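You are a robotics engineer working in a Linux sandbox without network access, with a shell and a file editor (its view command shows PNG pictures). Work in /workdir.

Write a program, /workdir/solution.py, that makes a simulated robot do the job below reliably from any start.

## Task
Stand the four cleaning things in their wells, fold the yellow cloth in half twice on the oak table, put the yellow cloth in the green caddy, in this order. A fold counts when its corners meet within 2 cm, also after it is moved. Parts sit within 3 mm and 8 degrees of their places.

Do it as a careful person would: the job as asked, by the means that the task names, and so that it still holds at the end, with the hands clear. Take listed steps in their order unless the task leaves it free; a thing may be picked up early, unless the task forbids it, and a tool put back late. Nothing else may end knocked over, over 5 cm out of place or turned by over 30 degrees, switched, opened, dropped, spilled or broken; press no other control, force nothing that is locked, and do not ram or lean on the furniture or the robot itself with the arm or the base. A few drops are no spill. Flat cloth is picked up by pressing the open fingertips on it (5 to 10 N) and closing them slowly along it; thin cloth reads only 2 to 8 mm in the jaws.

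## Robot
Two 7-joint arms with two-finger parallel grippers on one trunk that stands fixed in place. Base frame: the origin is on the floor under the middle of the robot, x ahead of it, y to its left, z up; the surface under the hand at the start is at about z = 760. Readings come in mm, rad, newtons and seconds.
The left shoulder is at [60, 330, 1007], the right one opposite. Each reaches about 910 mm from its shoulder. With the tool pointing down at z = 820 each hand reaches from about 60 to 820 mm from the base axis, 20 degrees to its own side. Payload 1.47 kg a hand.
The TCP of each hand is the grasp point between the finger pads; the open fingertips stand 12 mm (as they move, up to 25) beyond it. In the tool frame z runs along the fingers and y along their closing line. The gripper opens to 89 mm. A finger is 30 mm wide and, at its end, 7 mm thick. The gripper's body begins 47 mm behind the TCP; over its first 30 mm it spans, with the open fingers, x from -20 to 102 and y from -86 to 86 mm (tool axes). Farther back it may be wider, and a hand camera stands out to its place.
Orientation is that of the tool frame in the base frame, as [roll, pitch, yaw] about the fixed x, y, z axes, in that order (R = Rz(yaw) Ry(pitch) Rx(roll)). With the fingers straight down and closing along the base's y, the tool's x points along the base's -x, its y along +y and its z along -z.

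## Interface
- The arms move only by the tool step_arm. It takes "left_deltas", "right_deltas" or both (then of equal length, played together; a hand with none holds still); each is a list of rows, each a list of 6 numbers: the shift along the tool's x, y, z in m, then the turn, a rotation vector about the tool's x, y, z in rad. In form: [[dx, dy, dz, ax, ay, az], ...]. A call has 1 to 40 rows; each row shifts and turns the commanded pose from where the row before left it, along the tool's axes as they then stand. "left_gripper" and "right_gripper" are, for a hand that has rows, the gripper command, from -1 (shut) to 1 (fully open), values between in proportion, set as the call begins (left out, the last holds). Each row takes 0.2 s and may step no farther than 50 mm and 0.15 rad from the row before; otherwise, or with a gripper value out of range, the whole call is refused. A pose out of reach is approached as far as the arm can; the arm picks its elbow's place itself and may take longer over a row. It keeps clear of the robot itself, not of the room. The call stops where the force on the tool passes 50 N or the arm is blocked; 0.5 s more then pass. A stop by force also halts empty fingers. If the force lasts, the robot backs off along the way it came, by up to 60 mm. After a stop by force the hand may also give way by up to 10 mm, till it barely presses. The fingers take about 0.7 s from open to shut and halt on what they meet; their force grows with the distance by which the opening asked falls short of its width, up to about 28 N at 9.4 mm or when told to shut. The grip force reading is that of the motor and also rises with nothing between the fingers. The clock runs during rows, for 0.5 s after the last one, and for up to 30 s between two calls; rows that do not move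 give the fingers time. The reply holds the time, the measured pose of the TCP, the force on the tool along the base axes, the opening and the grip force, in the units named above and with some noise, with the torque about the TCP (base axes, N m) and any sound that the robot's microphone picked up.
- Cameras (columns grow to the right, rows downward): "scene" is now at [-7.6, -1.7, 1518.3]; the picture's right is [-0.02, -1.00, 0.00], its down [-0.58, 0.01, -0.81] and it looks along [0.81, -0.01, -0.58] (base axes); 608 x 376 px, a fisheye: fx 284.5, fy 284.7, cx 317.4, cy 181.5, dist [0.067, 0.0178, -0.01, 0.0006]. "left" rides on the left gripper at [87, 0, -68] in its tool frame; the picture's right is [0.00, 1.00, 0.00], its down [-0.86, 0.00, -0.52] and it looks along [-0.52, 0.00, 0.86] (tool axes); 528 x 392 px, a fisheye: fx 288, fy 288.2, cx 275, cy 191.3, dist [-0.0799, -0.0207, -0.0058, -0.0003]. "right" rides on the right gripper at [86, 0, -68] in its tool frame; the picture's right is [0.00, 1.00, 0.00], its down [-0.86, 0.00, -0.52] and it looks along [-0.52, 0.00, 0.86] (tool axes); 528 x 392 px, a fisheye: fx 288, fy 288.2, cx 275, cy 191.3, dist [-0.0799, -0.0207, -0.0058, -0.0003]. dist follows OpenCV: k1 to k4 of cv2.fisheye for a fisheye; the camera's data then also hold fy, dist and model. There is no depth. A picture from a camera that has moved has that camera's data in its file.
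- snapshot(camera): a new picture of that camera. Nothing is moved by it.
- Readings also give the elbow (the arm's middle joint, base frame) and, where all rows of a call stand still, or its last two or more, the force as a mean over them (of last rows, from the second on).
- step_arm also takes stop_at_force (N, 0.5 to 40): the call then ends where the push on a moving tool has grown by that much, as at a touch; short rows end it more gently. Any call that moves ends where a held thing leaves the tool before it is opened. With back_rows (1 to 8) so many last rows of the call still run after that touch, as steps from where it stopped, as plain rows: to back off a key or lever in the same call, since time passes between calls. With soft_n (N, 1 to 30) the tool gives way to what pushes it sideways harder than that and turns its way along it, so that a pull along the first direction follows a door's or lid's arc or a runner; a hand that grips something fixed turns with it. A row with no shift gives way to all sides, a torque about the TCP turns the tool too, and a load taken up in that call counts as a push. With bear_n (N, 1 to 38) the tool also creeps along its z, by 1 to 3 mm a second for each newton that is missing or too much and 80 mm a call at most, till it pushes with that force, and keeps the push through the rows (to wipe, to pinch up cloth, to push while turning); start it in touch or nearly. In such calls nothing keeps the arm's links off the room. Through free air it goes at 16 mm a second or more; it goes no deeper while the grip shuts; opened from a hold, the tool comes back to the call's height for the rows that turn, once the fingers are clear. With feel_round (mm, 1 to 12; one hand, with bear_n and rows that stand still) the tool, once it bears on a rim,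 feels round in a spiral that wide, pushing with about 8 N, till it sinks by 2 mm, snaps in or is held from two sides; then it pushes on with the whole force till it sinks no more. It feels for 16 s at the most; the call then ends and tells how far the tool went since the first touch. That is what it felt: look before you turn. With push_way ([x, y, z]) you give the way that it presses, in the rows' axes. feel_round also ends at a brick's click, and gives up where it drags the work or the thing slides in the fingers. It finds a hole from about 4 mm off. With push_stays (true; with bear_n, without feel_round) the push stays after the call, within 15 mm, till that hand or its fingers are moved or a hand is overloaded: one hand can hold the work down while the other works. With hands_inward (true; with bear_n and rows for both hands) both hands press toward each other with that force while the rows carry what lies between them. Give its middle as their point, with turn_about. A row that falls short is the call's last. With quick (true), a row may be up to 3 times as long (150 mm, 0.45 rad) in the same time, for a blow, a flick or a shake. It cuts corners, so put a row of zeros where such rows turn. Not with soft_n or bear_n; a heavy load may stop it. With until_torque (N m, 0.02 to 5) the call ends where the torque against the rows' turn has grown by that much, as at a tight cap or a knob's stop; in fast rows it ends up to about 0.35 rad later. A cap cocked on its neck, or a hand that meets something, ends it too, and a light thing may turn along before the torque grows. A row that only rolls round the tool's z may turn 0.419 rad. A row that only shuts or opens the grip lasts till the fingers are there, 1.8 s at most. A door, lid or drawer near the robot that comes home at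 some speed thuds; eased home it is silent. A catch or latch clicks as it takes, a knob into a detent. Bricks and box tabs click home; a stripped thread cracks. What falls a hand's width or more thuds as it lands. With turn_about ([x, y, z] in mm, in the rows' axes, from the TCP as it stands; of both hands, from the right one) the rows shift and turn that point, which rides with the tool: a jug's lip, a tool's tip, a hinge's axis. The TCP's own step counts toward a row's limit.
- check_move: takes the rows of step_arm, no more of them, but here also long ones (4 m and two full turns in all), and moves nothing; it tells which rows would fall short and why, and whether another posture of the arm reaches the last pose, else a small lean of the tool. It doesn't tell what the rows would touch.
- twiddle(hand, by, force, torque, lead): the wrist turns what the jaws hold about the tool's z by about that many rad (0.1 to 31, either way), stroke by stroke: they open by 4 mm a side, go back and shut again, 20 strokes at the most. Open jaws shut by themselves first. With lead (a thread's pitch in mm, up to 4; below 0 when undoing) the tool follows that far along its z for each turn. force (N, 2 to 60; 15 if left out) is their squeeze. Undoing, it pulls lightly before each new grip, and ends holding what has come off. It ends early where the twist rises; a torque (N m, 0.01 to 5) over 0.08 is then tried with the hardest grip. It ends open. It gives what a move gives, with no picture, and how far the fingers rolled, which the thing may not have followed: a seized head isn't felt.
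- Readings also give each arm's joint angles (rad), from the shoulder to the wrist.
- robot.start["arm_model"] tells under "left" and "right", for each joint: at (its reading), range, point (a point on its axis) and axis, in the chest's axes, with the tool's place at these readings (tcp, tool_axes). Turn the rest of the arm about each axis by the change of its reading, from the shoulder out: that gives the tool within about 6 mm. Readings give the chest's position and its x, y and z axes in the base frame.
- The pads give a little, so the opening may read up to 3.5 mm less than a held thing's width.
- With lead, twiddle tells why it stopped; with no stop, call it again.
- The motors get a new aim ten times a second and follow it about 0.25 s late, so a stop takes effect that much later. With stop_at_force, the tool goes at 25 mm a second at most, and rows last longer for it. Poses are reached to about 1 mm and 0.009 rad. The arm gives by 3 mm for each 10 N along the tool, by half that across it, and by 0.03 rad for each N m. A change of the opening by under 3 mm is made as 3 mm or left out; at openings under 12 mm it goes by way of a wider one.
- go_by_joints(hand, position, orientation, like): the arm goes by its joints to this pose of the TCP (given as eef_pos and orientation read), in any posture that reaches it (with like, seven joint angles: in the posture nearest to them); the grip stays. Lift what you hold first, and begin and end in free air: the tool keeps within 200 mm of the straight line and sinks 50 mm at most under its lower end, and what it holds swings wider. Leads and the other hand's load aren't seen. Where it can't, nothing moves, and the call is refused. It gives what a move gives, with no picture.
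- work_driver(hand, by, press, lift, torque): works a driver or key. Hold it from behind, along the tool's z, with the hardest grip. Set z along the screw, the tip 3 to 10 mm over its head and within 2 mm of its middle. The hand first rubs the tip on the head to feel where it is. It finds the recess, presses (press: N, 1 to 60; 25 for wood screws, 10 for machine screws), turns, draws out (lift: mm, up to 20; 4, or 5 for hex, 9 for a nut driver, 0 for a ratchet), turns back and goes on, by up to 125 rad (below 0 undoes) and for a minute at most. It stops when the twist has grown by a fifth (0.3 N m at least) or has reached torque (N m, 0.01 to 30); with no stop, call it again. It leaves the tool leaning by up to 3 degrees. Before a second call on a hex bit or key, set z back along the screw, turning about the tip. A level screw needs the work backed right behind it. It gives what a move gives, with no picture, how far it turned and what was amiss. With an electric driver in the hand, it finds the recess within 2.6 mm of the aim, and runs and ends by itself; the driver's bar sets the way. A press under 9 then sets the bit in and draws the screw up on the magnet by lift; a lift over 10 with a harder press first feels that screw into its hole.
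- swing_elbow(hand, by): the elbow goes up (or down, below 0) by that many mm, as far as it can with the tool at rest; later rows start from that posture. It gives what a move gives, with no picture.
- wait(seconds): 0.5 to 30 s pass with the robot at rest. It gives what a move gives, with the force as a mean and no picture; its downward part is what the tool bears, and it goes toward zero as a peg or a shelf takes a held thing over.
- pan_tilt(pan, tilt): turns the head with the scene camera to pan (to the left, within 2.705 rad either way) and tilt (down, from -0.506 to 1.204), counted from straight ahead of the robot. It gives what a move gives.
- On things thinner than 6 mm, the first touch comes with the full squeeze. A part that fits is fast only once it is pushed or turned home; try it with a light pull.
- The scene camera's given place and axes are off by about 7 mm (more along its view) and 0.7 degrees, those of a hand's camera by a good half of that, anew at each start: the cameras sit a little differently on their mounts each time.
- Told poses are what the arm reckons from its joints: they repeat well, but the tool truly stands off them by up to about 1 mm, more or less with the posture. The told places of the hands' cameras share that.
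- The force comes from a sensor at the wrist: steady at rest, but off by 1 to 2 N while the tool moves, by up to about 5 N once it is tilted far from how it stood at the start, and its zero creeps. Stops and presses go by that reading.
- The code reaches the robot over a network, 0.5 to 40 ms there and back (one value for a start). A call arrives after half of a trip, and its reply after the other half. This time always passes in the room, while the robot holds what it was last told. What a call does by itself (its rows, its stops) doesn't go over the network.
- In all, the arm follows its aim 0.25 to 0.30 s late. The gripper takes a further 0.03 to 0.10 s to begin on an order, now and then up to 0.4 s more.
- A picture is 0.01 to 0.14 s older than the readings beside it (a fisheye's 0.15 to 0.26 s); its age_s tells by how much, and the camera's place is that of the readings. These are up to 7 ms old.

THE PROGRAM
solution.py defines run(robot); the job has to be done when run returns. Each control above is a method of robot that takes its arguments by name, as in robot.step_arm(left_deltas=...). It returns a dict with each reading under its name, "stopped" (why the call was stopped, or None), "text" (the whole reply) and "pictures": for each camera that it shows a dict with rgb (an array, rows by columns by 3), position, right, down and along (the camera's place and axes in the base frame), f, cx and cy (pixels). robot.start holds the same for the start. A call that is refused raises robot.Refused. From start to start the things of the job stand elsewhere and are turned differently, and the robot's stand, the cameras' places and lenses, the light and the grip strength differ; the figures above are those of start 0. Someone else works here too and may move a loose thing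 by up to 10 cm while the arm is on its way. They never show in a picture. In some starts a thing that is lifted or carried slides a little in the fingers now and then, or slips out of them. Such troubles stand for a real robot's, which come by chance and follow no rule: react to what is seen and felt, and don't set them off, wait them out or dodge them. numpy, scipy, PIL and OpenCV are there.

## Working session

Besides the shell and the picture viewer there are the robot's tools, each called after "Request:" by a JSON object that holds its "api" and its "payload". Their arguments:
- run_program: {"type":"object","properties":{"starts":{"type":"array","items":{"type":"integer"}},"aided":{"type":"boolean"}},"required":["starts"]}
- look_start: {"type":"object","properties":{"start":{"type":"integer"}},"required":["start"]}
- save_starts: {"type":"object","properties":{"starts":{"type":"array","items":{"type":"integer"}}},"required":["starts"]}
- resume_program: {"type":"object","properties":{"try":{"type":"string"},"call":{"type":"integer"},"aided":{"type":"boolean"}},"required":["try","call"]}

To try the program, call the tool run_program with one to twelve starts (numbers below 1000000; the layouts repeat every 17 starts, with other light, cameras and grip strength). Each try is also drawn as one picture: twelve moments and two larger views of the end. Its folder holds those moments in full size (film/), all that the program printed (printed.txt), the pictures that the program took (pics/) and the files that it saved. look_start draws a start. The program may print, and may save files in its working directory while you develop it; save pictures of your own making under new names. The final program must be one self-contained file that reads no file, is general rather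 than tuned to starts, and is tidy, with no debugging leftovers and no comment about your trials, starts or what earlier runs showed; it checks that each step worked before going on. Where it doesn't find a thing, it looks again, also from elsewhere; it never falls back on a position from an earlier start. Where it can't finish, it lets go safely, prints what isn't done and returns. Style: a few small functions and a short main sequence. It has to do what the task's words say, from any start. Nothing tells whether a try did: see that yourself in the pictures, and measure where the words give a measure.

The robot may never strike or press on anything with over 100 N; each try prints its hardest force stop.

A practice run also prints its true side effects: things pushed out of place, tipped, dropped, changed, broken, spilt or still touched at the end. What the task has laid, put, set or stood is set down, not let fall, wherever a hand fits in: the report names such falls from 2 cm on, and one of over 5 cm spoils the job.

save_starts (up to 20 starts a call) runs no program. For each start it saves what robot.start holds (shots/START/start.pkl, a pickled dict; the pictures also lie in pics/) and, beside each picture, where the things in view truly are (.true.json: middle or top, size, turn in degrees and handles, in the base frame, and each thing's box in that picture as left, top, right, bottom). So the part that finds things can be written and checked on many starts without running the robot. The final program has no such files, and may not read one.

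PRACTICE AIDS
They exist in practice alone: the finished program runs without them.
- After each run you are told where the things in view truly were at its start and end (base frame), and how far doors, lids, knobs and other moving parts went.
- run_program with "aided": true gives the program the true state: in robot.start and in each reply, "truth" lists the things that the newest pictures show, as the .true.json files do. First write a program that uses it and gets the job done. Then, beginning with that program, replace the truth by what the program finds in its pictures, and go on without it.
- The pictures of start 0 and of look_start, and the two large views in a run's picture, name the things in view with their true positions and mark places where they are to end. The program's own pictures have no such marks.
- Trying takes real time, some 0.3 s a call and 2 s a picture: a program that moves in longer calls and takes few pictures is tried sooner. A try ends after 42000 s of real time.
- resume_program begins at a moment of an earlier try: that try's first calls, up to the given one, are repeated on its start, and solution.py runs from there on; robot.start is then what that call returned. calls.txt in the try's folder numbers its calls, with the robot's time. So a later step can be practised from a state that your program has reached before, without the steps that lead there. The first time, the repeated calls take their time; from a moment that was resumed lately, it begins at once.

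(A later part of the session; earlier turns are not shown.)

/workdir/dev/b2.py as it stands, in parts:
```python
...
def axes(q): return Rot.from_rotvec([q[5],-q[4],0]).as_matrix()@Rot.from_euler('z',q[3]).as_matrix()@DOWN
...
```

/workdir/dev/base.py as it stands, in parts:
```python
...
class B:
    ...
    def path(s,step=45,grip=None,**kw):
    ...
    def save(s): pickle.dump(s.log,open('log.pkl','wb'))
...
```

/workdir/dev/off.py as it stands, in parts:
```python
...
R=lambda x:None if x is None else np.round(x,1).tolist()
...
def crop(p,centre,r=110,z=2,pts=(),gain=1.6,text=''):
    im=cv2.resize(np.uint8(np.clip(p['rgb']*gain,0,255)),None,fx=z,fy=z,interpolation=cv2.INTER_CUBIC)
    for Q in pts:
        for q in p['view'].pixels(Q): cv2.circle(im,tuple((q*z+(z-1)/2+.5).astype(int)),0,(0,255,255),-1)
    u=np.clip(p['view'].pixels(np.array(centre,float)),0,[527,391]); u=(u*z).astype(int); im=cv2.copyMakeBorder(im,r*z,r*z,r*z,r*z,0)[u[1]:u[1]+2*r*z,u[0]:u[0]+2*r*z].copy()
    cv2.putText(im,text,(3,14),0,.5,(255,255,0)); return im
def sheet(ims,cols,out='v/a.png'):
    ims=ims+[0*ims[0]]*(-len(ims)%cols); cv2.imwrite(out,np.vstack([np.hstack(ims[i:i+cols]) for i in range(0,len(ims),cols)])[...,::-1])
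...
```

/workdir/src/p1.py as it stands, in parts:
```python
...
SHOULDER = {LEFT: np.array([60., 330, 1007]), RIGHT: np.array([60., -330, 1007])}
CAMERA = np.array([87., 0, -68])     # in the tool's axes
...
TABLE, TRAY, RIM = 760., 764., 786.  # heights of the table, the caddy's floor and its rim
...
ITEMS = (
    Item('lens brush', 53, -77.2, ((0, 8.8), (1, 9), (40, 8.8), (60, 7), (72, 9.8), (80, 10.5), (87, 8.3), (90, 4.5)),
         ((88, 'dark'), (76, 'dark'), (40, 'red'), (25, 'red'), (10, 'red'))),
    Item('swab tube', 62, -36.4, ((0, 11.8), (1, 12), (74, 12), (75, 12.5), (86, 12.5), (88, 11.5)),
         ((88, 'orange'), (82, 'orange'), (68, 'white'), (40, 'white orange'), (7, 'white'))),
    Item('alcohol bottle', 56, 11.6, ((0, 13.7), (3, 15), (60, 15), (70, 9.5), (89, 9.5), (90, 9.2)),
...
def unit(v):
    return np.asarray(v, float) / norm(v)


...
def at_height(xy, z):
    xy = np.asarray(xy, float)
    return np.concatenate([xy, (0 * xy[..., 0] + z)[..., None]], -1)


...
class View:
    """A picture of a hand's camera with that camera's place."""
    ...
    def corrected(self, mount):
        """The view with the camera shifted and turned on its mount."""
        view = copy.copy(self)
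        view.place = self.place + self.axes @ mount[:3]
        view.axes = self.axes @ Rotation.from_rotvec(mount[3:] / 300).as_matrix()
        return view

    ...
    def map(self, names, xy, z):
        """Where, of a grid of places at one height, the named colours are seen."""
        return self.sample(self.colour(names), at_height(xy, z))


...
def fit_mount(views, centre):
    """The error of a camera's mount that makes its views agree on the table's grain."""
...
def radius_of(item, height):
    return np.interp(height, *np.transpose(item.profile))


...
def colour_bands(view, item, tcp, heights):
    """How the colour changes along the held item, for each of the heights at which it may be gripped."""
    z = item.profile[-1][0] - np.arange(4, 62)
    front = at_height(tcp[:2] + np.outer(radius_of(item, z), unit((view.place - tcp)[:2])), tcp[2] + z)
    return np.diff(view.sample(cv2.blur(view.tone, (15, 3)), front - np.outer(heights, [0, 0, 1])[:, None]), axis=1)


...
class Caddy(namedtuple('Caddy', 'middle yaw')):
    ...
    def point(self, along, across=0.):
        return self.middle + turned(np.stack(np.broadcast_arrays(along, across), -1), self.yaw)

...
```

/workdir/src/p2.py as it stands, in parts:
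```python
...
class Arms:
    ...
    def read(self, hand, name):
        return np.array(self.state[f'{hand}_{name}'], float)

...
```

Request:
{"api": "run_program", "payload": {"starts": [199,200,201,202,203,204,205,206,207,208,209,210], "aided": false}}

```text
start 199: the program ran to its end; ended at 453 s after 296 calls; force stops 0; side effects: none; picture: runs/094_start199/film.png
truly, at the start (base frame, mm): green caddy middle [568.0, -21.0, 773.0], turned -81.0 degrees; screen spray middle [751.0, 321.0, 818.0], turned 107.0 degrees; alcohol bottle middle [546.0, 352.0, 805.0], turned 34.0 degrees; swab tube middle [536.0, 206.0, 804.0], turned 127.0 degrees; lens brush middle [669.0, 215.0, 805.0], turned -100.0 degrees; yellow cloth middle [608.0, -329.0, 776.0], its own corners [[602.0, -260.0, 770.0], [571.0, -327.0, 761.0], [608.0, -451.0, 764.0], [700.0, -263.0, 761.0]], 27% lying open; green caddy top [573.0, -50.0, 764.0], turned -81.0 degrees
truly, at the end (base frame, mm): green caddy middle [569.0, -21.0, 773.0], turned -81.0 degrees; screen spray middle [618.0, 81.0, 822.0], turned 121.0 degrees; alcohol bottle middle [565.0, 73.0, 809.0], turned 40.0 degrees; swab tube middle [501.0, 65.0, 830.0], turned 151.0 degrees; lens brush middle [477.0, 59.0, 809.0], turned -109.0 degrees; yellow cloth middle [567.0, -62.0, 773.0], its own corners [[508.0, -126.0, 765.0], [508.0, -123.0, 770.0], [496.0, -128.0, 768.0], [497.0, -126.0, 766.0]], 24% lying open; oak table top [970.0, -420.0, 760.0], turned -90.0 degrees; green caddy top [574.0, -50.0, 764.0], turned -81.0 degrees; cover screw middle [615.0, -738.0, 799.0], turned -94.0 degrees; cover screw middle [655.0, -741.0, 799.0], turned -94.0 degrees; fan tester switch middle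 [755.0, -42.0, 788.0], turned to -9.0 degrees (shut -9.0, open 9.0); mains connector middle [765.0, 73.0, 767.0], turned 0.0 degrees; parts dish middle [765.0, -590.0, 770.0], turned -90.0 degrees; fan tester middle [790.0, -50.0, 776.0], turned -90.0 degrees; brick cover middle [630.0, -815.0, 797.0], turned -94.0 degrees; cross screwdriver middle [505.0, -830.0, 775.0], turned -88.0 degrees
truly, parts that move: load switch turns from -9 (shut) to 9 (open) degrees: -9 at the start, -9 to -9 on the way, -9 at the end; fan tester switch turns from -9 (shut) to 9 (open) degrees: -9 at the start, -9 to -9 on the way, -9 at the end; current dial turns from 0 (shut) to 240 (open) degrees: -0 at the start, -0 to -0 on the way, -0 at the end; power block switch turns from -9 (shut) to 9 (open) degrees: -9 at the start, -9 to -9 on the way, -9 at the end; blower rotor turns from 0 (shut) to 360 (open) degrees: 0 at the start, 0 to 0 on the way, 0 at the end
Done.

start 200: the program ran to its end; ended at 459 s after 288 calls; force stops 0; side effects: none; picture: runs/094_start200/film.png
truly, at the start (base frame, mm): green caddy middle [546.0, 8.0, 773.0], turned -89.0 degrees; screen spray middle [439.0, 278.0, 818.0], turned 171.0 degrees; alcohol bottle middle [774.0, 129.0, 805.0], turned 175.0 degrees; swab tube middle [584.0, 246.0, 804.0], turned 39.0 degrees; lens brush middle [687.0, 153.0, 805.0], turned -61.0 degrees; yellow cloth middle [590.0, -317.0, 776.0], its own corners [[612.0, -248.0, 761.0], [553.0, -302.0, 761.0], [550.0, -438.0, 761.0], [698.0, -287.0, 761.0]], 27% lying open; green caddy top [546.0, -21.0, 764.0], turned -89.0 degrees; fan tester switch middle [705.0, -92.0, 788.0], turned to -9.0 degrees (shut -9.0, open 9.0);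 fan tester middle [740.0, -100.0, 776.0], turned -90.0 degrees; mains connector middle [715.0, 23.0, 767.0], turned 0.0 degrees
truly, at the end (base frame, mm): green caddy middle [547.0, 7.0, 773.0], turned -89.0 degrees; screen spray middle [612.0, 102.0, 822.0], turned -178.0 degrees; alcohol bottle middle [557.0, 101.0, 809.0], turned -168.0 degrees; swab tube middle [508.0, 100.0, 808.0], turned 47.0 degrees; lens brush middle [468.0, 101.0, 809.0], turned -108.0 degrees; yellow cloth middle [549.0, -30.0, 775.0], its own corners [[484.0, -95.0, 765.0], [485.0, -84.0, 773.0], [483.0, -95.0, 767.0], [488.0, -98.0, 768.0]], 22% lying open; oak table top [920.0, -470.0, 760.0], turned -90.0 degrees; green caddy top [547.0, -22.0, 764.0], turned -89.0 degrees; mains connector middle [715.0, 23.0, 767.0], turned 0.0 degrees; parts dish middle [715.0, -640.0, 770.0], turned -90.0 degrees; cover screw middle [565.0, -788.0, 799.0], turned -94.0 degrees; cover screw middle [605.0, -791.0, 799.0], turned -94.0 degrees; fan tester switch middle [705.0, -92.0, 788.0], turned to -9.0 degrees (shut -9.0, open 9.0); fan tester middle [740.0, -100.0, 776.0], turned -90.0 degrees; load switch middle [829.0, 31.0, 818.0], turned to -9.0 degrees (shut -9.0, open 9.0); current dial middle [827.0, -27.0, 825.0], turned to -0.0 degrees (shut 0.0, open 240.0)
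truly, parts that move: fan tester switch turns from -9 (shut) to 9 (open) degrees: -9 at the start, -9 to -9 on the way, -9 at the end; load switch turns from -9 (shut) to 9 (open) degrees: -9 at the start, -9 to -9 on the way, -9 at the end; current dial turns from 0 (shut) to 240 (open) degrees: -0 at the start, -0 to -0 on the way, -0 at the end; quiet fan rotor turns from 0 (shut) to 360 (open) degrees: 0 at the start, 0 to 0 on the way, 0 at the end
Done.

start 201: the program ran to its end; ended at 682 s after 410 calls; force stops 0; side effects: none; picture: runs/094_start201/film.png
truly, at the start (base frame, mm): green caddy middle [554.0, 6.0, 773.0], turned 180.0 degrees; screen spray middle [444.0, 238.0, 818.0], turned 29.0 degrees; alcohol bottle middle [561.0, 195.0, 805.0], turned -46.0 degrees; swab tube middle [701.0, 206.0, 804.0], turned 26.0 degrees; lens brush middle [645.0, 172.0, 805.0], turned -75.0 degrees; yellow cloth middle [550.0, -303.0, 774.0], its own corners [[583.0, -238.0, 767.0], [514.0, -280.0, 761.0], [488.0, -410.0, 761.0], [656.0, -278.0, 761.0]], 28% lying open; oak table top [920.0, -520.0, 760.0], turned -90.0 degrees; green caddy top [525.0, 6.0, 764.0], turned 180.0 degrees
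truly, at the end (base frame, mm): green caddy middle [562.0, 0.0, 773.0], turned -179.0 degrees; screen spray middle [657.0, -65.0, 822.0], turned 11.0 degrees; alcohol bottle middle [655.0, -10.0, 809.0], turned 70.0 degrees; swab tube middle [655.0, 39.0, 808.0], turned -48.0 degrees; lens brush middle [654.0, 80.0, 809.0], turned 57.0 degrees; yellow cloth middle [493.0, -269.0, 766.0], its own corners [[357.0, -204.0, 748.0], [590.0, -208.0, 761.0], [572.0, -189.0, 761.0], [565.0, -211.0, 776.0]], 33% lying open; oak table top [920.0, -520.0, 760.0], turned -90.0 degrees; green caddy top [533.0, -1.0, 764.0], turned -179.0 degrees; mains connector middle [715.0, -27.0, 767.0], turned 0.0 degrees; fan tester switch middle [705.0, -142.0, 788.0], turned to -9.0 degrees (shut -9.0, open 9.0); load switch middle [829.0, -19.0, 818.0], turned to -9.0 degrees (shut -9.0, open 9.0); fan tester middle [740.0, -150.0, 776.0], turned -90.0 degrees; current dial middle [827.0, -77.0, 825.0], turned to -0.0 degrees (shut 0.0, open 240.0)
truly, parts that move: fan tester switch turns from -9 (shut) to 9 (open) degrees: -9 at the start, -9 to -9 on the way, -9 at the end; load switch turns from -9 (shut) to 9 (open) degrees: -9 at the start, -9 to -9 on the way, -9 at the end; current dial turns from 0 (shut) to 240 (open) degrees: -0 at the start, -0 to -0 on the way, -0 at the end; power block switch turns from -9 (shut) to 9 (open) degrees: -9 at the start, -9 to -9 on the way, -9 at the end; quiet fan rotor turns from 0 (shut) to 360 (open) degrees: 0 at the start, 0 to 0 on the way, 0 at the end
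Not done: putting the cloth in the caddy (the corners do not meet).

start 202: the program ran to its end; ended at 455 s after 284 calls; force stops 0; side effects: none; picture: runs/094_start202/film.png
truly, at the start (base frame, mm): green caddy middle [571.0, 46.0, 773.0], turned -87.0 degrees; screen spray middle [623.0, 341.0, 818.0], turned 77.0 degrees; alcohol bottle middle [567.0, 255.0, 805.0], turned 153.0 degrees; swab tube middle [761.0, 267.0, 804.0], turned -140.0 degrees; lens brush middle [802.0, 322.0, 805.0], turned -115.0 degrees; yellow cloth middle [579.0, -235.0, 776.0], its own corners [[555.0, -160.0, 761.0], [535.0, -248.0, 761.0], [624.0, -363.0, 761.0], [650.0, -136.0, 761.0]], 29% lying open; green caddy top [573.0, 17.0, 764.0], turned -87.0 degrees
truly, at the end (base frame, mm): green caddy middle [573.0, 46.0, 773.0], turned -88.0 degrees; screen spray middle [636.0, 142.0, 822.0], turned 75.0 degrees; alcohol bottle middle [581.0, 140.0, 809.0], turned -132.0 degrees; swab tube middle [533.0, 137.0, 808.0], turned -131.0 degrees; lens brush middle [492.0, 137.0, 809.0], turned 168.0 degrees; yellow cloth middle [564.0, 14.0, 771.0], its own corners [[491.0, -46.0, 765.0], [508.0, -59.0, 771.0], [501.0, -62.0, 770.0], [502.0, -57.0, 769.0]], 25% lying open; oak table top [970.0, -420.0, 760.0], turned -90.0 degrees; green caddy top [574.0, 17.0, 764.0], turned -88.0 degrees; cover screw middle [615.0, -738.0, 799.0], turned -94.0 degrees; cover screw middle [655.0, -741.0, 799.0], turned -94.0 degrees; mains connector middle [765.0, 73.0, 767.0], turned 0.0 degrees; fan tester switch middle [755.0, -42.0, 788.0], turned to -9.0 degrees (shut -9.0, open 9.0); parts dish middle [765.0, -590.0, 770.0], turned -90.0 degrees;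 brick cover middle [630.0, -815.0, 797.0], turned -94.0 degrees; cross screwdriver middle [505.0, -830.0, 775.0], turned -88.0 degrees; fan tester middle [790.0, -50.0, 776.0], turned -90.0 degrees
truly, parts that move: load switch turns from -9 (shut) to 9 (open) degrees: -9 at the start, -9 to -9 on the way, -9 at the end; fan tester switch turns from -9 (shut) to 9 (open) degrees: -9 at the start, -9 to -9 on the way, -9 at the end; current dial turns from 0 (shut) to 240 (open) degrees: -0 at the start, -0 to -0 on the way, -0 at the end; power block switch turns from -9 (shut) to 9 (open) degrees: -9 at the start, -9 to -9 on the way, -9 at the end
Done.

start 203: the program ran to its end; ended at 398 s after 252 calls; force stops 0; side effects: none; picture: runs/094_start203/film.png
truly, at the start (base frame, mm): green caddy middle [585.0, 153.0, 773.0], turned -90.0 degrees; screen spray middle [722.0, 419.0, 818.0], turned 24.0 degrees; alcohol bottle middle [572.0, 388.0, 805.0], turned 172.0 degrees; swab tube middle [737.0, 303.0, 804.0], turned 143.0 degrees; lens brush middle [657.0, 381.0, 805.0], turned -113.0 degrees; yellow cloth middle [564.0, -162.0, 775.0], its own corners [[593.0, -96.0, 765.0], [531.0, -148.0, 761.0], [517.0, -283.0, 761.0], [671.0, -125.0, 761.0]], 29% lying open; green caddy top [585.0, 124.0, 764.0], turned -90.0 degrees
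truly, at the end (base frame, mm): green caddy middle [586.0, 153.0, 773.0], turned -90.0 degrees; screen spray middle [654.0, 245.0, 822.0], turned 16.0 degrees; alcohol bottle middle [599.0, 247.0, 809.0], turned 165.0 degrees; swab tube middle [550.0, 246.0, 808.0], turned 169.0 degrees; lens brush middle [509.0, 247.0, 809.0], turned 7.0 degrees; yellow cloth middle [584.0, 123.0, 772.0], its own corners [[520.0, 57.0, 768.0], [527.0, 54.0, 772.0], [518.0, 47.0, 771.0], [518.0, 58.0, 769.0]], 24% lying open; oak table top [970.0, -370.0, 760.0], turned -90.0 degrees; green caddy top [586.0, 124.0, 764.0], turned -90.0 degrees; cover screw middle [615.0, -688.0, 799.0], turned -94.0 degrees; cover screw middle [655.0, -691.0, 799.0], turned -94.0 degrees; brick cover middle [630.0, -765.0, 797.0], turned -94.0 degrees; cross screwdriver middle [505.0, -780.0, 775.0], turned -88.0 degrees; mains connector middle [765.0, 123.0, 767.0], turned 0.0 degrees; grey power brick middle [630.0, -765.0, 777.0], turned -94.0 degrees; parts dish middle [765.0, -540.0, 770.0], turned -90.0 degrees; fan tester switch middle [755.0, 8.0, 788.0], turned to -9.0 degrees (shut -9.0, open 9.0)
truly, parts that move: fan tester switch turns from -9 (shut) to 9 (open) degrees: -9 at the start, -9 to -9 on the way, -9 at the end; current dial turns from 0 (shut) to 240 (open) degrees: -0 at the start, -0 to -0 on the way, -0 at the end; load switch turns from -9 (shut) to 9 (open) degrees: -9 at the start, -9 to -9 on the way, -9 at the end
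Done.

start 204: the program ran to its end; ended at 409 s after 256 calls; force stops 0; side effects: none; picture: runs/094_start204/film.png
truly, at the start (base frame, mm): green caddy middle [556.0, 246.0, 773.0], turned -87.0 degrees; screen spray middle [718.0, 230.0, 818.0], turned 180.0 degrees; alcohol bottle middle [601.0, 478.0, 805.0], turned -126.0 degrees; swab tube middle [761.0, 455.0, 804.0], turned 131.0 degrees; lens brush middle [615.0, 419.0, 805.0], turned -114.0 degrees; yellow cloth middle [586.0, -190.0, 775.0], its own corners [[614.0, -122.0, 767.0], [551.0, -170.0, 761.0], [543.0, -313.0, 761.0], [700.0, -167.0, 762.0]], 27% lying open; green caddy top [557.0, 217.0, 764.0], turned -87.0 degrees; fan tester switch middle [755.0, 58.0, 788.0], turned to -9.0 degrees (shut -9.0, open 9.0); fan tester middle [791.0, 50.0, 776.0], turned -90.0 degrees
truly, at the end (base frame, mm): green caddy middle [557.0, 246.0, 773.0], turned -88.0 degrees; screen spray middle [619.0, 343.0, 822.0], turned -168.0 degrees; alcohol bottle middle [563.0, 340.0, 809.0], turned -142.0 degrees; swab tube middle [516.0, 339.0, 808.0], turned 123.0 degrees; lens brush middle [475.0, 336.0, 809.0], turned -36.0 degrees; yellow cloth middle [554.0, 216.0, 772.0], its own corners [[483.0, 152.0, 765.0], [502.0, 139.0, 772.0], [490.0, 138.0, 769.0], [492.0, 145.0, 768.0]], 24% lying open; green caddy top [558.0, 217.0, 764.0], turned -88.0 degrees; cover screw middle [615.0, -638.0, 799.0], turned -94.0 degrees; cover screw middle [655.0, -641.0, 799.0], turned -94.0 degrees; brick cover middle [630.0, -715.0, 797.0], turned -94.0 degrees; cross screwdriver middle [505.0, -730.0, 775.0], turned -88.0 degrees; grey power brick middle [630.0, -715.0, 777.0],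 turned -94.0 degrees; cover screw middle [605.0, -790.0, 799.0], turned -94.0 degrees; cover screw middle [644.0, -792.0, 799.0], turned -94.0 degrees; parts dish middle [765.0, -490.0, 770.0], turned -90.0 degrees; mains connector middle [765.0, 173.0, 767.0], turned 0.0 degrees
truly, parts that move: fan tester switch turns from -9 (shut) to 9 (open) degrees: -9 at the start, -9 to -9 on the way, -9 at the end; load switch turns from -9 (shut) to 9 (open) degrees: -9 at the start, -9 to -9 on the way, -9 at the end; current dial turns from 0 (shut) to 240 (open) degrees: -0 at the start, -0 to -0 on the way, -0 at the end; blower rotor turns from 0 (shut) to 360 (open) degrees: 0 at the start, 0 to 0 on the way, 0 at the end; quiet fan rotor turns from 0 (shut) to 360 (open) degrees: 0 at the start, 0 to 0 on the way, 0 at the end
Done.

start 205: the program ran to its end; ended at 405 s after 258 calls; force stops 0; side effects: none; picture: runs/094_start205/film.png
truly, at the start (base frame, mm): green caddy middle [561.0, 137.0, 773.0], turned 74.0 degrees; screen spray middle [745.0, 388.0, 818.0], turned -130.0 degrees; alcohol bottle middle [471.0, 366.0, 805.0], turned 39.0 degrees; swab tube middle [521.0, 478.0, 804.0], turned 45.0 degrees; lens brush middle [592.0, 329.0, 805.0], turned -108.0 degrees; yellow cloth middle [640.0, -189.0, 777.0], its own corners [[630.0, -119.0, 775.0], [603.0, -195.0, 761.0], [634.0, -328.0, 761.0], [720.0, -107.0, 761.0]], 31% lying open; green caddy top [569.0, 165.0, 764.0], turned 74.0 degrees; fan tester switch middle [755.0, 58.0, 788.0], turned to -9.0 degrees (shut -9.0, open 9.0); fan tester middle [791.0, 50.0, 776.0], turned -90.0 degrees
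truly, at the end (base frame, mm): green caddy middle [561.0, 137.0, 773.0], turned 74.0 degrees; screen spray middle [472.0, 65.0, 822.0], turned -174.0 degrees; alcohol bottle middle [524.0, 49.0, 809.0], turned 11.0 degrees; swab tube middle [570.0, 36.0, 808.0], turned 6.0 degrees; lens brush middle [610.0, 25.0, 809.0], turned -128.0 degrees; yellow cloth middle [573.0, 163.0, 772.0], its own corners [[492.0, 114.0, 765.0], [498.0, 120.0, 773.0], [489.0, 111.0, 771.0], [488.0, 114.0, 767.0]], 24% lying open; oak table top [970.0, -320.0, 760.0], turned -90.0 degrees; green caddy top [569.0, 165.0, 764.0], turned 74.0 degrees; cover screw middle [615.0, -638.0, 799.0], turned -94.0 degrees; cover screw middle [655.0, -641.0, 799.0], turned -94.0 degrees; brick cover middle [630.0, -715.0, 797.0], turned -94.0 degrees; cross screwdriver middle [505.0, -730.0, 775.0], turned -88.0 degrees; grey power brick middle [630.0, -715.0, 777.0], turned -94.0 degrees; cover screw middle [605.0, -790.0, 799.0], turned -94.0 degrees; mains connector middle [765.0, 173.0, 767.0], turned 0.0 degrees; cover screw middle [644.0, -792.0, 799.0], turned -94.0 degrees
truly, parts that move: fan tester switch turns from -9 (shut) to 9 (open) degrees: -9 at the start, -9 to -9 on the way, -9 at the end; current dial turns from 0 (shut) to 240 (open) degrees: -0 at the start, -0 to -0 on the way, -0 at the end; load switch turns from -9 (shut) to 9 (open) degrees: -9 at the start, -9 to -9 on the way, -9 at the end; quiet fan rotor turns from 0 (shut) to 360 (open) degrees: 0 at the start, 0 to 0 on the way, 0 at the end; blower rotor turns from 0 (shut) to 360 (open) degrees: 0 at the start, 0 to 0 on the way, 0 at the end
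Done.

start 206: the program ran to its end; ended at 412 s after 253 calls; force stops 0; side effects: none; picture: runs/094_start206/film.png
truly, at the start (base frame, mm): green caddy middle [591.0, 18.0, 773.0], turned -105.0 degrees; screen spray middle [544.0, 333.0, 818.0], turned 149.0 degrees; alcohol bottle middle [539.0, 224.0, 805.0], turned -149.0 degrees; swab tube middle [726.0, 286.0, 804.0], turned 84.0 degrees; lens brush middle [788.0, 270.0, 805.0], turned -53.0 degrees; yellow cloth middle [547.0, -363.0, 775.0], its own corners [[544.0, -278.0, 767.0], [511.0, -359.0, 761.0], [529.0, -490.0, 761.0], [638.0, -295.0, 761.0]], 29% lying open; green caddy top [584.0, -10.0, 764.0], turned -105.0 degrees
truly, at the end (base frame, mm): green caddy middle [591.0, 18.0, 773.0], turned -105.0 degrees; screen spray middle [680.0, 92.0, 822.0], turned 136.0 degrees; alcohol bottle middle [626.0, 107.0, 809.0], turned -115.0 degrees; swab tube middle [580.0, 119.0, 808.0], turned 74.0 degrees; lens brush middle [539.0, 129.0, 809.0], turned -96.0 degrees; yellow cloth middle [586.0, -22.0, 774.0], its own corners [[507.0, -66.0, 765.0], [508.0, -60.0, 773.0], [505.0, -66.0, 770.0], [503.0, -67.0, 766.0]], 23% lying open; oak table top [970.0, -470.0, 760.0], turned -90.0 degrees; green caddy top [584.0, -10.0, 764.0], turned -105.0 degrees; mains connector middle [765.0, 24.0, 767.0], turned 0.0 degrees; cover screw middle [615.0, -788.0, 799.0], turned -94.0 degrees; fan tester switch middle [755.0, -92.0, 788.0], turned to -9.0 degrees (shut -9.0, open 9.0); cover screw middle [655.0, -791.0, 799.0], turned -94.0 degrees; parts dish middle [765.0, -640.0, 770.0], turned -90.0 degrees; load switch middle [879.0, 31.0, 818.0], turned to -9.0 degrees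 (shut -9.0, open 9.0); fan tester middle [790.0, -100.0, 776.0], turned -90.0 degrees; current dial middle [877.0, -27.0, 825.0], turned to -0.0 degrees (shut 0.0, open 240.0)
truly, parts that move: fan tester switch turns from -9 (shut) to 9 (open) degrees: -9 at the start, -9 to -9 on the way, -9 at the end; load switch turns from -9 (shut) to 9 (open) degrees: -9 at the start, -9 to -9 on the way, -9 at the end; current dial turns from 0 (shut) to 240 (open) degrees: -0 at the start, -0 to -0 on the way, -0 at the end; power block switch turns from -9 (shut) to 9 (open) degrees: -9 at the start, -9 to -9 on the way, -9 at the end
Done.

start 207: the program ran to its end; ended at 537 s after 327 calls; force stops 0; side effects: none; picture: runs/094_start207/film.png
truly, at the start (base frame, mm): green caddy middle [554.0, 147.0, 773.0], turned -94.0 degrees; screen spray middle [693.0, 365.0, 818.0], turned -27.0 degrees; alcohol bottle middle [568.0, 331.0, 805.0], turned 143.0 degrees; swab tube middle [456.0, 327.0, 804.0], turned -67.0 degrees; lens brush middle [595.0, 384.0, 805.0], turned -98.0 degrees; yellow cloth middle [502.0, -245.0, 777.0], its own corners [[535.0, -168.0, 771.0], [476.0, -237.0, 761.0], [454.0, -360.0, 761.0], [599.0, -231.0, 761.0]], 24% lying open; green caddy top [552.0, 118.0, 764.0], turned -94.0 degrees; fan tester switch middle [705.0, 8.0, 788.0], turned to -9.0 degrees (shut -9.0, open 9.0); fan tester middle [740.0, 0.0, 776.0], turned -90.0 degrees; mains connector middle [715.0, 123.0, 767.0], turned 0.0 degrees; fan tester battery middle [782.0, 0.0, 771.0], turned -90.0 degrees; mains lead middle [879.0, 342.0, 778.0]
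truly, at the end (base frame, mm): green caddy middle [556.0, 147.0, 773.0], turned -94.0 degrees; screen spray middle [629.0, 236.0, 822.0], turned -39.0 degrees; alcohol bottle middle [574.0, 239.0, 809.0], turned -151.0 degrees; swab tube middle [526.0, 244.0, 808.0], turned -43.0 degrees; lens brush middle [485.0, 246.0, 809.0], turned 121.0 degrees; yellow cloth middle [559.0, 118.0, 774.0], its own corners [[499.0, 54.0, 765.0], [489.0, 57.0, 773.0], [486.0, 48.0, 773.0], [498.0, 52.0, 767.0]], 24% lying open; oak table top [920.0, -370.0, 760.0], turned -90.0 degrees; green caddy top [553.0, 118.0, 764.0], turned -94.0 degrees; cover screw middle [565.0, -688.0, 799.0], turned -94.0 degrees; cover screw middle [605.0, -691.0, 799.0], turned -94.0 degrees; brick cover middle [580.0, -765.0, 797.0], turned -94.0 degrees; parts dish middle [715.0, -540.0, 770.0], turned -90.0 degrees; mains connector middle [715.0, 123.0, 767.0], turned 0.0 degrees; grey power brick middle [580.0, -765.0, 777.0], turned -94.0 degrees; cross screwdriver middle [455.0, -780.0, 775.0], turned -88.0 degrees; fan tester switch middle [705.0, 8.0, 788.0], turned to -9.0 degrees (shut -9.0, open 9.0)
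truly, parts that move: fan tester switch turns from -9 (shut) to 9 (open) degrees: -9 at the start, -9 to -9 on the way, -9 at the end; current dial turns from 0 (shut) to 240 (open) degrees: -0 at the start, -0 to -0 on the way, -0 at the end; load switch turns from -9 (shut) to 9 (open) degrees: -9 at the start, -9 to -9 on the way, -9 at the end; quiet fan rotor turns from 0 (shut) to 360 (open) degrees: 0 at the start, 0 to 0 on the way, 0 at the end; blower rotor turns from 0 (shut) to 360 (open) degrees: 0 at the start, 0 to 0 on the way, 0 at the end
Done.

start 208: the program ran to its end; ended at 462 s after 278 calls; force stops 0; side effects: none; picture: runs/094_start208/film.png
truly, at the start (base frame, mm): green caddy middle [454.0, 161.0, 773.0], turned -90.0 degrees; screen spray middle [701.0, 235.0, 818.0], turned 43.0 degrees; alcohol bottle middle [397.0, 371.0, 805.0], turned -63.0 degrees; swab tube middle [456.0, 377.0, 804.0], turned -136.0 degrees; lens brush middle [696.0, 388.0, 805.0], turned -99.0 degrees; yellow cloth middle [473.0, -270.0, 777.0], its own corners [[504.0, -208.0, 761.0], [432.0, -256.0, 761.0], [405.0, -385.0, 761.0], [579.0, -250.0, 761.0]], 27% lying open; green caddy top [454.0, 132.0, 764.0], turned -90.0 degrees; mains connector middle [665.0, 123.0, 767.0], turned 0.0 degrees; fan tester switch middle [655.0, 8.0, 788.0], turned to -9.0 degrees (shut -9.0, open 9.0); fan tester middle [690.0, 0.0, 776.0], turned -90.0 degrees; load switch middle [779.0, 131.0, 818.0], turned to -9.0 degrees (shut -9.0, open 9.0)
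truly, at the end (base frame, mm): green caddy middle [454.0, 161.0, 773.0], turned -91.0 degrees; screen spray middle [522.0, 253.0, 822.0], turned 52.0 degrees; alcohol bottle middle [466.0, 254.0, 809.0], turned -88.0 degrees; swab tube middle [418.0, 255.0, 808.0], turned -147.0 degrees; lens brush middle [378.0, 255.0, 809.0], turned -142.0 degrees; yellow cloth middle [450.0, 129.0, 773.0], its own corners [[389.0, 61.0, 765.0], [394.0, 57.0, 770.0], [385.0, 55.0, 768.0], [387.0, 59.0, 766.0]], 23% lying open; oak table top [870.0, -370.0, 760.0], turned -90.0 degrees; green caddy top [454.0, 132.0, 764.0], turned -91.0 degrees; cover screw middle [515.0, -688.0, 799.0], turned -94.0 degrees; cover screw middle [555.0, -691.0, 799.0], turned -94.0 degrees; parts dish middle [665.0, -540.0, 770.0], turned -90.0 degrees; brick cover middle [530.0, -765.0, 797.0], turned -94.0 degrees; grey power brick middle [530.0, -765.0, 777.0], turned -94.0 degrees; case screw middle [759.0, -393.0, 802.0], turned -62.0 degrees; cross screwdriver middle [405.0, -780.0, 775.0], turned -88.0 degrees; mains connector middle [665.0, 123.0, 767.0], turned 0.0 degrees
truly, parts that move: fan tester switch turns from -9 (shut) to 9 (open) degrees: -9 at the start, -9 to -9 on the way, -9 at the end; load switch turns from -9 (shut) to 9 (open) degrees: -9 at the start, -9 to -9 on the way, -9 at the end; current dial turns from 0 (shut) to 240 (open) degrees: -0 at the start, -0 to -0 on the way, -0 at the end; power block switch turns from -9 (shut) to 9 (open) degrees: -9 at the start, -9 to -9 on the way, -9 at the end; blower rotor turns from 0 (shut) to 360 (open) degrees: 0 at the start, 0 to 0 on the way, 0 at the end
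Done.

start 209: the program ran to its end; ended at 419 s after 252 calls; force stops 0; side effects: none; picture: runs/094_start209/film.png
truly, at the start (base frame, mm): green caddy middle [532.0, 247.0, 773.0], turned -172.0 degrees; screen spray middle [577.0, 442.0, 818.0], turned 170.0 degrees; alcohol bottle middle [724.0, 472.0, 805.0], turned -3.0 degrees; swab tube middle [482.0, 467.0, 804.0], turned 84.0 degrees; lens brush middle [716.0, 394.0, 805.0], turned -84.0 degrees; yellow cloth middle [547.0, -99.0, 777.0], its own corners [[581.0, -36.0, 768.0], [516.0, -81.0, 761.0], [515.0, -222.0, 761.0], [649.0, -79.0, 762.0]], 25% lying open; green caddy top [503.0, 243.0, 764.0], turned -172.0 degrees; fan tester switch middle [705.0, 58.0, 788.0], turned to -9.0 degrees (shut -9.0, open 9.0); fan tester middle [741.0, 50.0, 776.0], turned -90.0 degrees; fan tester battery middle [782.0, 50.0, 771.0], turned -90.0 degrees; mains connector middle [715.0, 173.0, 767.0], turned 0.0 degrees
truly, at the end (base frame, mm): green caddy middle [532.0, 246.0, 773.0], turned -172.0 degrees; screen spray middle [634.0, 193.0, 822.0], turned 76.0 degrees; alcohol bottle middle [627.0, 249.0, 809.0], turned -91.0 degrees; swab tube middle [620.0, 297.0, 808.0], turned -117.0 degrees; lens brush middle [614.0, 337.0, 809.0], turned -37.0 degrees; yellow cloth middle [501.0, 238.0, 772.0], its own corners [[428.0, 293.0, 769.0], [430.0, 286.0, 772.0], [420.0, 295.0, 774.0], [426.0, 296.0, 772.0]], 24% lying open; green caddy top [503.0, 243.0, 764.0], turned -172.0 degrees; cover screw middle [565.0, -638.0, 799.0], turned -94.0 degrees; cover screw middle [605.0, -641.0, 799.0], turned -94.0 degrees; brick cover middle [580.0, -715.0, 797.0], turned -94.0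 degrees; grey power brick middle [580.0, -715.0, 777.0], turned -94.0 degrees; cross screwdriver middle [455.0, -730.0, 775.0], turned -88.0 degrees; parts dish middle [715.0, -490.0, 770.0], turned -90.0 degrees; cover screw middle [555.0, -790.0, 799.0], turned -94.0 degrees; cover screw middle [594.0, -792.0, 799.0], turned -94.0 degrees; mains connector middle [715.0, 173.0, 767.0], turned 0.0 degrees
truly, parts that move: fan tester switch turns from -9 (shut) to 9 (open) degrees: -9 at the start, -9 to -9 on the way, -9 at the end; load switch turns from -9 (shut) to 9 (open) degrees: -9 at the start, -9 to -9 on the way, -9 at the end; current dial turns from 0 (shut) to 240 (open) degrees: -0 at the start, -0 to -0 on the way, -0 at the end; power block switch turns from -9 (shut) to 9 (open) degrees: -9 at the start, -9 to -9 on the way, -9 at the end; quiet fan rotor turns from 0 (shut) to 360 (open) degrees: 0 at the start, 0 to 0 on the way, 0 at the end; blower rotor turns from 0 (shut) to 360 (open) degrees: 0 at the start, 0 to 0 on the way, 0 at the end
Done.

start 210: the program ran to its end; ended at 386 s after 244 calls; force stops 0; side effects: none; picture: runs/094_start210/film.png
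truly, at the start (base frame, mm): green caddy middle [534.0, 80.0, 773.0], turned -98.0 degrees; screen spray middle [402.0, 386.0, 818.0], turned -33.0 degrees; alcohol bottle middle [500.0, 369.0, 805.0], turned 42.0 degrees; swab tube middle [550.0, 303.0, 804.0], turned 35.0 degrees; lens brush middle [695.0, 321.0, 805.0], turned -124.0 degrees; yellow cloth middle [468.0, -270.0, 774.0], its own corners [[473.0, -204.0, 768.0], [436.0, -271.0, 761.0], [483.0, -402.0, 761.0], [534.0, -187.0, 761.0]], 27% lying open; green caddy top [529.0, 51.0, 764.0], turned -98.0 degrees; mains connector middle [715.0, 73.0, 767.0], turned 0.0 degrees
truly, at the end (base frame, mm): green caddy middle [534.0, 80.0, 773.0], turned -99.0 degrees; screen spray middle [614.0, 163.0, 822.0], turned -52.0 degrees; alcohol bottle middle [559.0, 170.0, 809.0], turned 27.0 degrees; swab tube middle [512.0, 179.0, 808.0], turned 37.0 degrees; lens brush middle [472.0, 184.0, 809.0], turned -143.0 degrees; yellow cloth middle [531.0, 48.0, 772.0], its own corners [[459.0, -12.0, 765.0], [466.0, -7.0, 772.0], [452.0, -15.0, 771.0], [453.0, -11.0, 767.0]], 24% lying open; oak table top [920.0, -420.0, 760.0], turned -90.0 degrees; green caddy top [530.0, 51.0, 764.0], turned -99.0 degrees; cover screw middle [565.0, -738.0, 799.0], turned -94.0 degrees; cover screw middle [605.0, -741.0, 799.0], turned -94.0 degrees; parts dish middle [715.0, -590.0, 770.0], turned -90.0 degrees; mains connector middle [715.0, 73.0, 767.0], turned 0.0 degrees; brick cover middle [580.0, -815.0, 797.0], turned -94.0 degrees; fan tester switch middle [705.0, -42.0, 788.0], turned to -9.0 degrees (shut -9.0, open 9.0); grey power brick middle [580.0, -815.0, 777.0], turned -94.0 degrees; cross screwdriver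 middle [455.0, -830.0, 775.0], turned -88.0 degrees
truly, parts that move: load switch turns from -9 (shut) to 9 (open) degrees: -9 at the start, -9 to -9 on the way, -9 at the end; current dial turns from 0 (shut) to 240 (open) degrees: -0 at the start, -0 to -0 on the way, -0 at the end; fan tester switch turns from -9 (shut) to 9 (open) degrees: -9 at the start, -9 to -9 on the way, -9 at the end; power block switch turns from -9 (shut) to 9 (open) degrees: -9 at the start, -9 to -9 on the way, -9 at the end
Done.
```

```bash
cd /workdir; cat dev/sheet84.py; ls runs/094_start199; head -c 600 runs/094_start199/calls.txt; ls runs/094_start199/pics | grep -c png
```

```text
import sys,glob,os
from PIL import Image, ImageDraw
for s in sys.argv[1:]:
    fs=sorted(glob.glob(f'runs/{s}/pics/*.png'))
    fs=[f for f in fs if 'scene' not in f][10:]
    w,h=211,157; cols=8
    rows=(len(fs)+cols-1)//cols
    im=Image.new('RGB',(w*cols,h*rows))
    d=ImageDraw.Draw(im)
    for i,f in enumerate(fs):
        im.paste(Image.open(f).convert('RGB').resize((w,h)),((i%cols)*w,(i//cols)*h))
        d.text(((i%cols)*w+3,(i//cols)*h+3),os.path.basename(f)[:-4],fill=(255,255,0))
    im.save(f'/tmp/sheet{s[-3:]}.png'); print(s,len(fs),im.size)
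calls.txt
film
film.png
pics
printed.txt
solution.py
1 1.5 s step_arm
2 4.2 s step_arm
3 5.2 s wait
4 5.2 s snapshot
5 6.3 s wait
6 6.3 s snapshot
7 8.9 s step_arm
8 9.9 s wait
9 9.9 s snapshot
10 10.9 s wait
11 10.9 s snapshot
12 14.4 s step_arm
13 15.4 s wait
14 15.4 s snapshot
15 16.4 s wait
16 16.4 s snapshot
17 19.6 s step_arm
18 20.6 s wait
19 20.6 s snapshot
20 21.7 s wait
21 21.7 s snapshot
22 26.3 s step_arm
23 27.6 s go_by_joints
24 29.8 s step_arm
25 30.8 s go_by_joints
26 43.6 s step_arm
27 44.6 s wait
28 44.6 s snapshot
29 46.2 s step_arm
30 49.7 s step_arm
31 51.7 s step_arm
32 52.7 s wait
33 52.7 s snapshot
34 54.6 s step_arm
35 553
```

```bash
cd /workdir && python3 - <<'E'
import glob,os
from PIL import Image, ImageDraw
fs=[f for f in sorted(glob.glob('runs/094_start199/pics/*.png')) if 'scene' not in f][10:34]
w,h=264,196; cols=6
im=Image.new('RGB',(w*cols,h*4)); d=ImageDraw.Draw(im)
for i,f in enumerate(fs):
    im.paste(Image.open(f).convert('RGB').point(lambda v:min(255,int(v*1.4))).resize((w,h)),((i%cols)*w,(i//cols)*h)); d.text(((i%cols)*w+3,(i//cols)*h+3),os.path.basename(f)[:-4],fill=(255,255,0))
im.save('v/a.png')
E
sed -n 44,100p runs/094_start199/calls.txt | awk '{printf "%s:%s:%s ",$1,$2,substr($4,1,2)}'
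```

```text
44:69.6:st 45:70.6:wa 46:70.6:sn 47:73.2:st 48:74.2:wa 49:74.2:sn 50:75.0:st 51:78.1:st 52:79.2:st 53:80.3:wa 54:80.3:sn 55:82.0:st 56:83.5:st 57:84.6:wa 58:84.6:sn 59:87.3:st 60:88.3:wa 61:88.3:sn 62:92.9:st 63:93.8:st 64:95.3:st 65:96.7:st 66:97.7:wa 67:97.7:sn 68:100.7:st 69:101.7:wa 70:101.7:sn 71:103.3:st 72:106.6:st 73:109.1:st 74:110.1:wa 75:110.1:sn 76:111.8:st 77:114.0:st 78:115.0:wa 79:115.0:sn 80:117.3:st 81:118.3:wa 82:118.3:sn 83:123.0:st 84:124.0:st 85:125.7:st 86:127.8:st 87:128.8:wa 88:128.8:sn 89:132.1:st 90:133.1:wa 91:133.1:sn 92:134.7:st 93:138.3:st 94:140.1:st 95:141.1:wa 96:141.2:sn 97:143.1:st 98:145.2:st 99:146.2:wa 100:146.2:sn 
```

View /workdir/v/a.png

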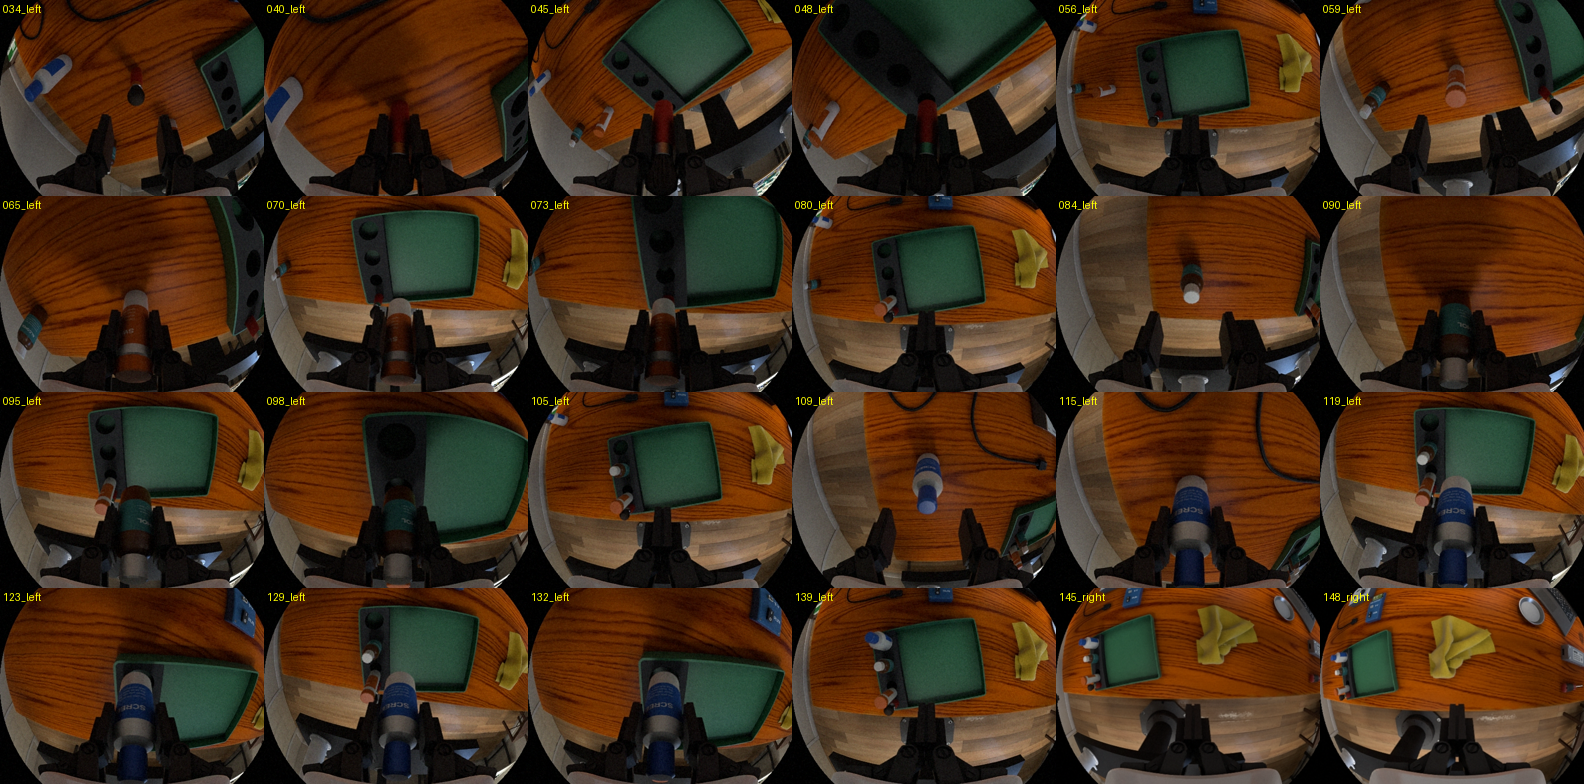

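```bash
cd /workdir && cat > dev/un.py <<'E'
# views of an unaided run: tcp from the camera's data
exec(open('/workdir/dev/off.py').read())
def load(f,opening=0,mount=None):
    d=json.load(open(f[:-4]+'.json')); d['rgb']=cv2.imread(f)[...,::-1].copy(); v=View(d,opening)
    C=np.array([[0,1,0],[-.857,0,-.515],[-.515,0,.857]]).T; A=v.axes@C.T
    v.tool=A; v.tcp=v.place-A@CAMERA; v.raw=d['rgb']
    return v.corrected(mount) if mount is not None else v
def files(d): return [f for f in sorted(glob.glob(d+'/pics/*.png')) if not os.path.basename(f).startswith('000')]
def mounts(d):
    c=d+'/mounts.json'
    if not os.path.exists(c):
        F=files(d)[:8]; json.dump([fit_mount([load(f) for f in F if h in os.path.basename(f)],(640,SHOULDER[h][1]*.9)).tolist() for h in BOTH],open(c,'w'))
    return dict(zip(BOTH,map(np.array,json.load(open(c)))))
def pic(d,n,opening=0):
    f=glob.glob(f'{d}/pics/{n:03d}_*.png')[0]; return load(f,opening,mounts(d)['left' if 'left' in f else 'right'])
E
cat > dev/t83.py <<'E'
exec(open('/workdir/dev/un.py').read())
d='runs/094_start199'; item=ITEMS[1]
v=pic(d,65,24); print(R(v.tcp)); bands=colour_bands(v,item,v.tcp,[v.tcp[2]-TABLE])
for n in (65,70,73):
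    w=pic(d,n,24); H=item.grip+np.arange(-4,42,.5); s=(bands*colour_bands(w,item,w.tcp,H)).sum((1,2)); print(n,R(w.tcp),H[s.argmax()],(s[::4]*1e3).round(1))
ims=[]
for n in (65,70,73):
    w=pic(d,n,24); z=item.profile[-1][0]-np.arange(4,62)
    front=at_height(w.tcp[:2]+np.outer(radius_of(item,z),unit((w.place-w.tcp)[:2])),w.tcp[2]+z-item.grip)
    ims.append(crop(dict(rgb=w.raw,view=w),w.tcp,110,2,[front[::4]],2.5))
sheet(ims,3)
E
python3 dev/t83.py
```

```text
[537.4, 208.2, 820.8]
65 [537.4, 208.2, 820.8] 61.0 [ -1.7 132.2  95.   -0.8 -12.7 -22.3 -79.2  -3.6  19.7  11.3   9.3  11.6
 -12.6 -20.8 -29.9 -39.2  -1.2  14.   -0.8  11.3  15.3  -7.4 -49.8]
70 [564.0, 19.0, 980.4] 99.5 [ -3.2  -5.1 -33.9 -41.6  10.8   3.2  11.7  -0.3 -10.7  -0.4 -19.1   6.4
  21.2   3.6   5.5  -0.9 -22.8 -44.5   6.8  -9.1  20.4  46.6   7.8]
73 [514.5, 67.4, 898.7] 99.5 [ -0.5  -2.9 -31.4 -50.4   6.7   7.5   1.1  -0.8 -23.    5.9 -10.7   3.5
  17.2   3.    1.7  -1.2 -22.6 -46.6   3.4  -6.2  19.3  51.1   6.1]
```

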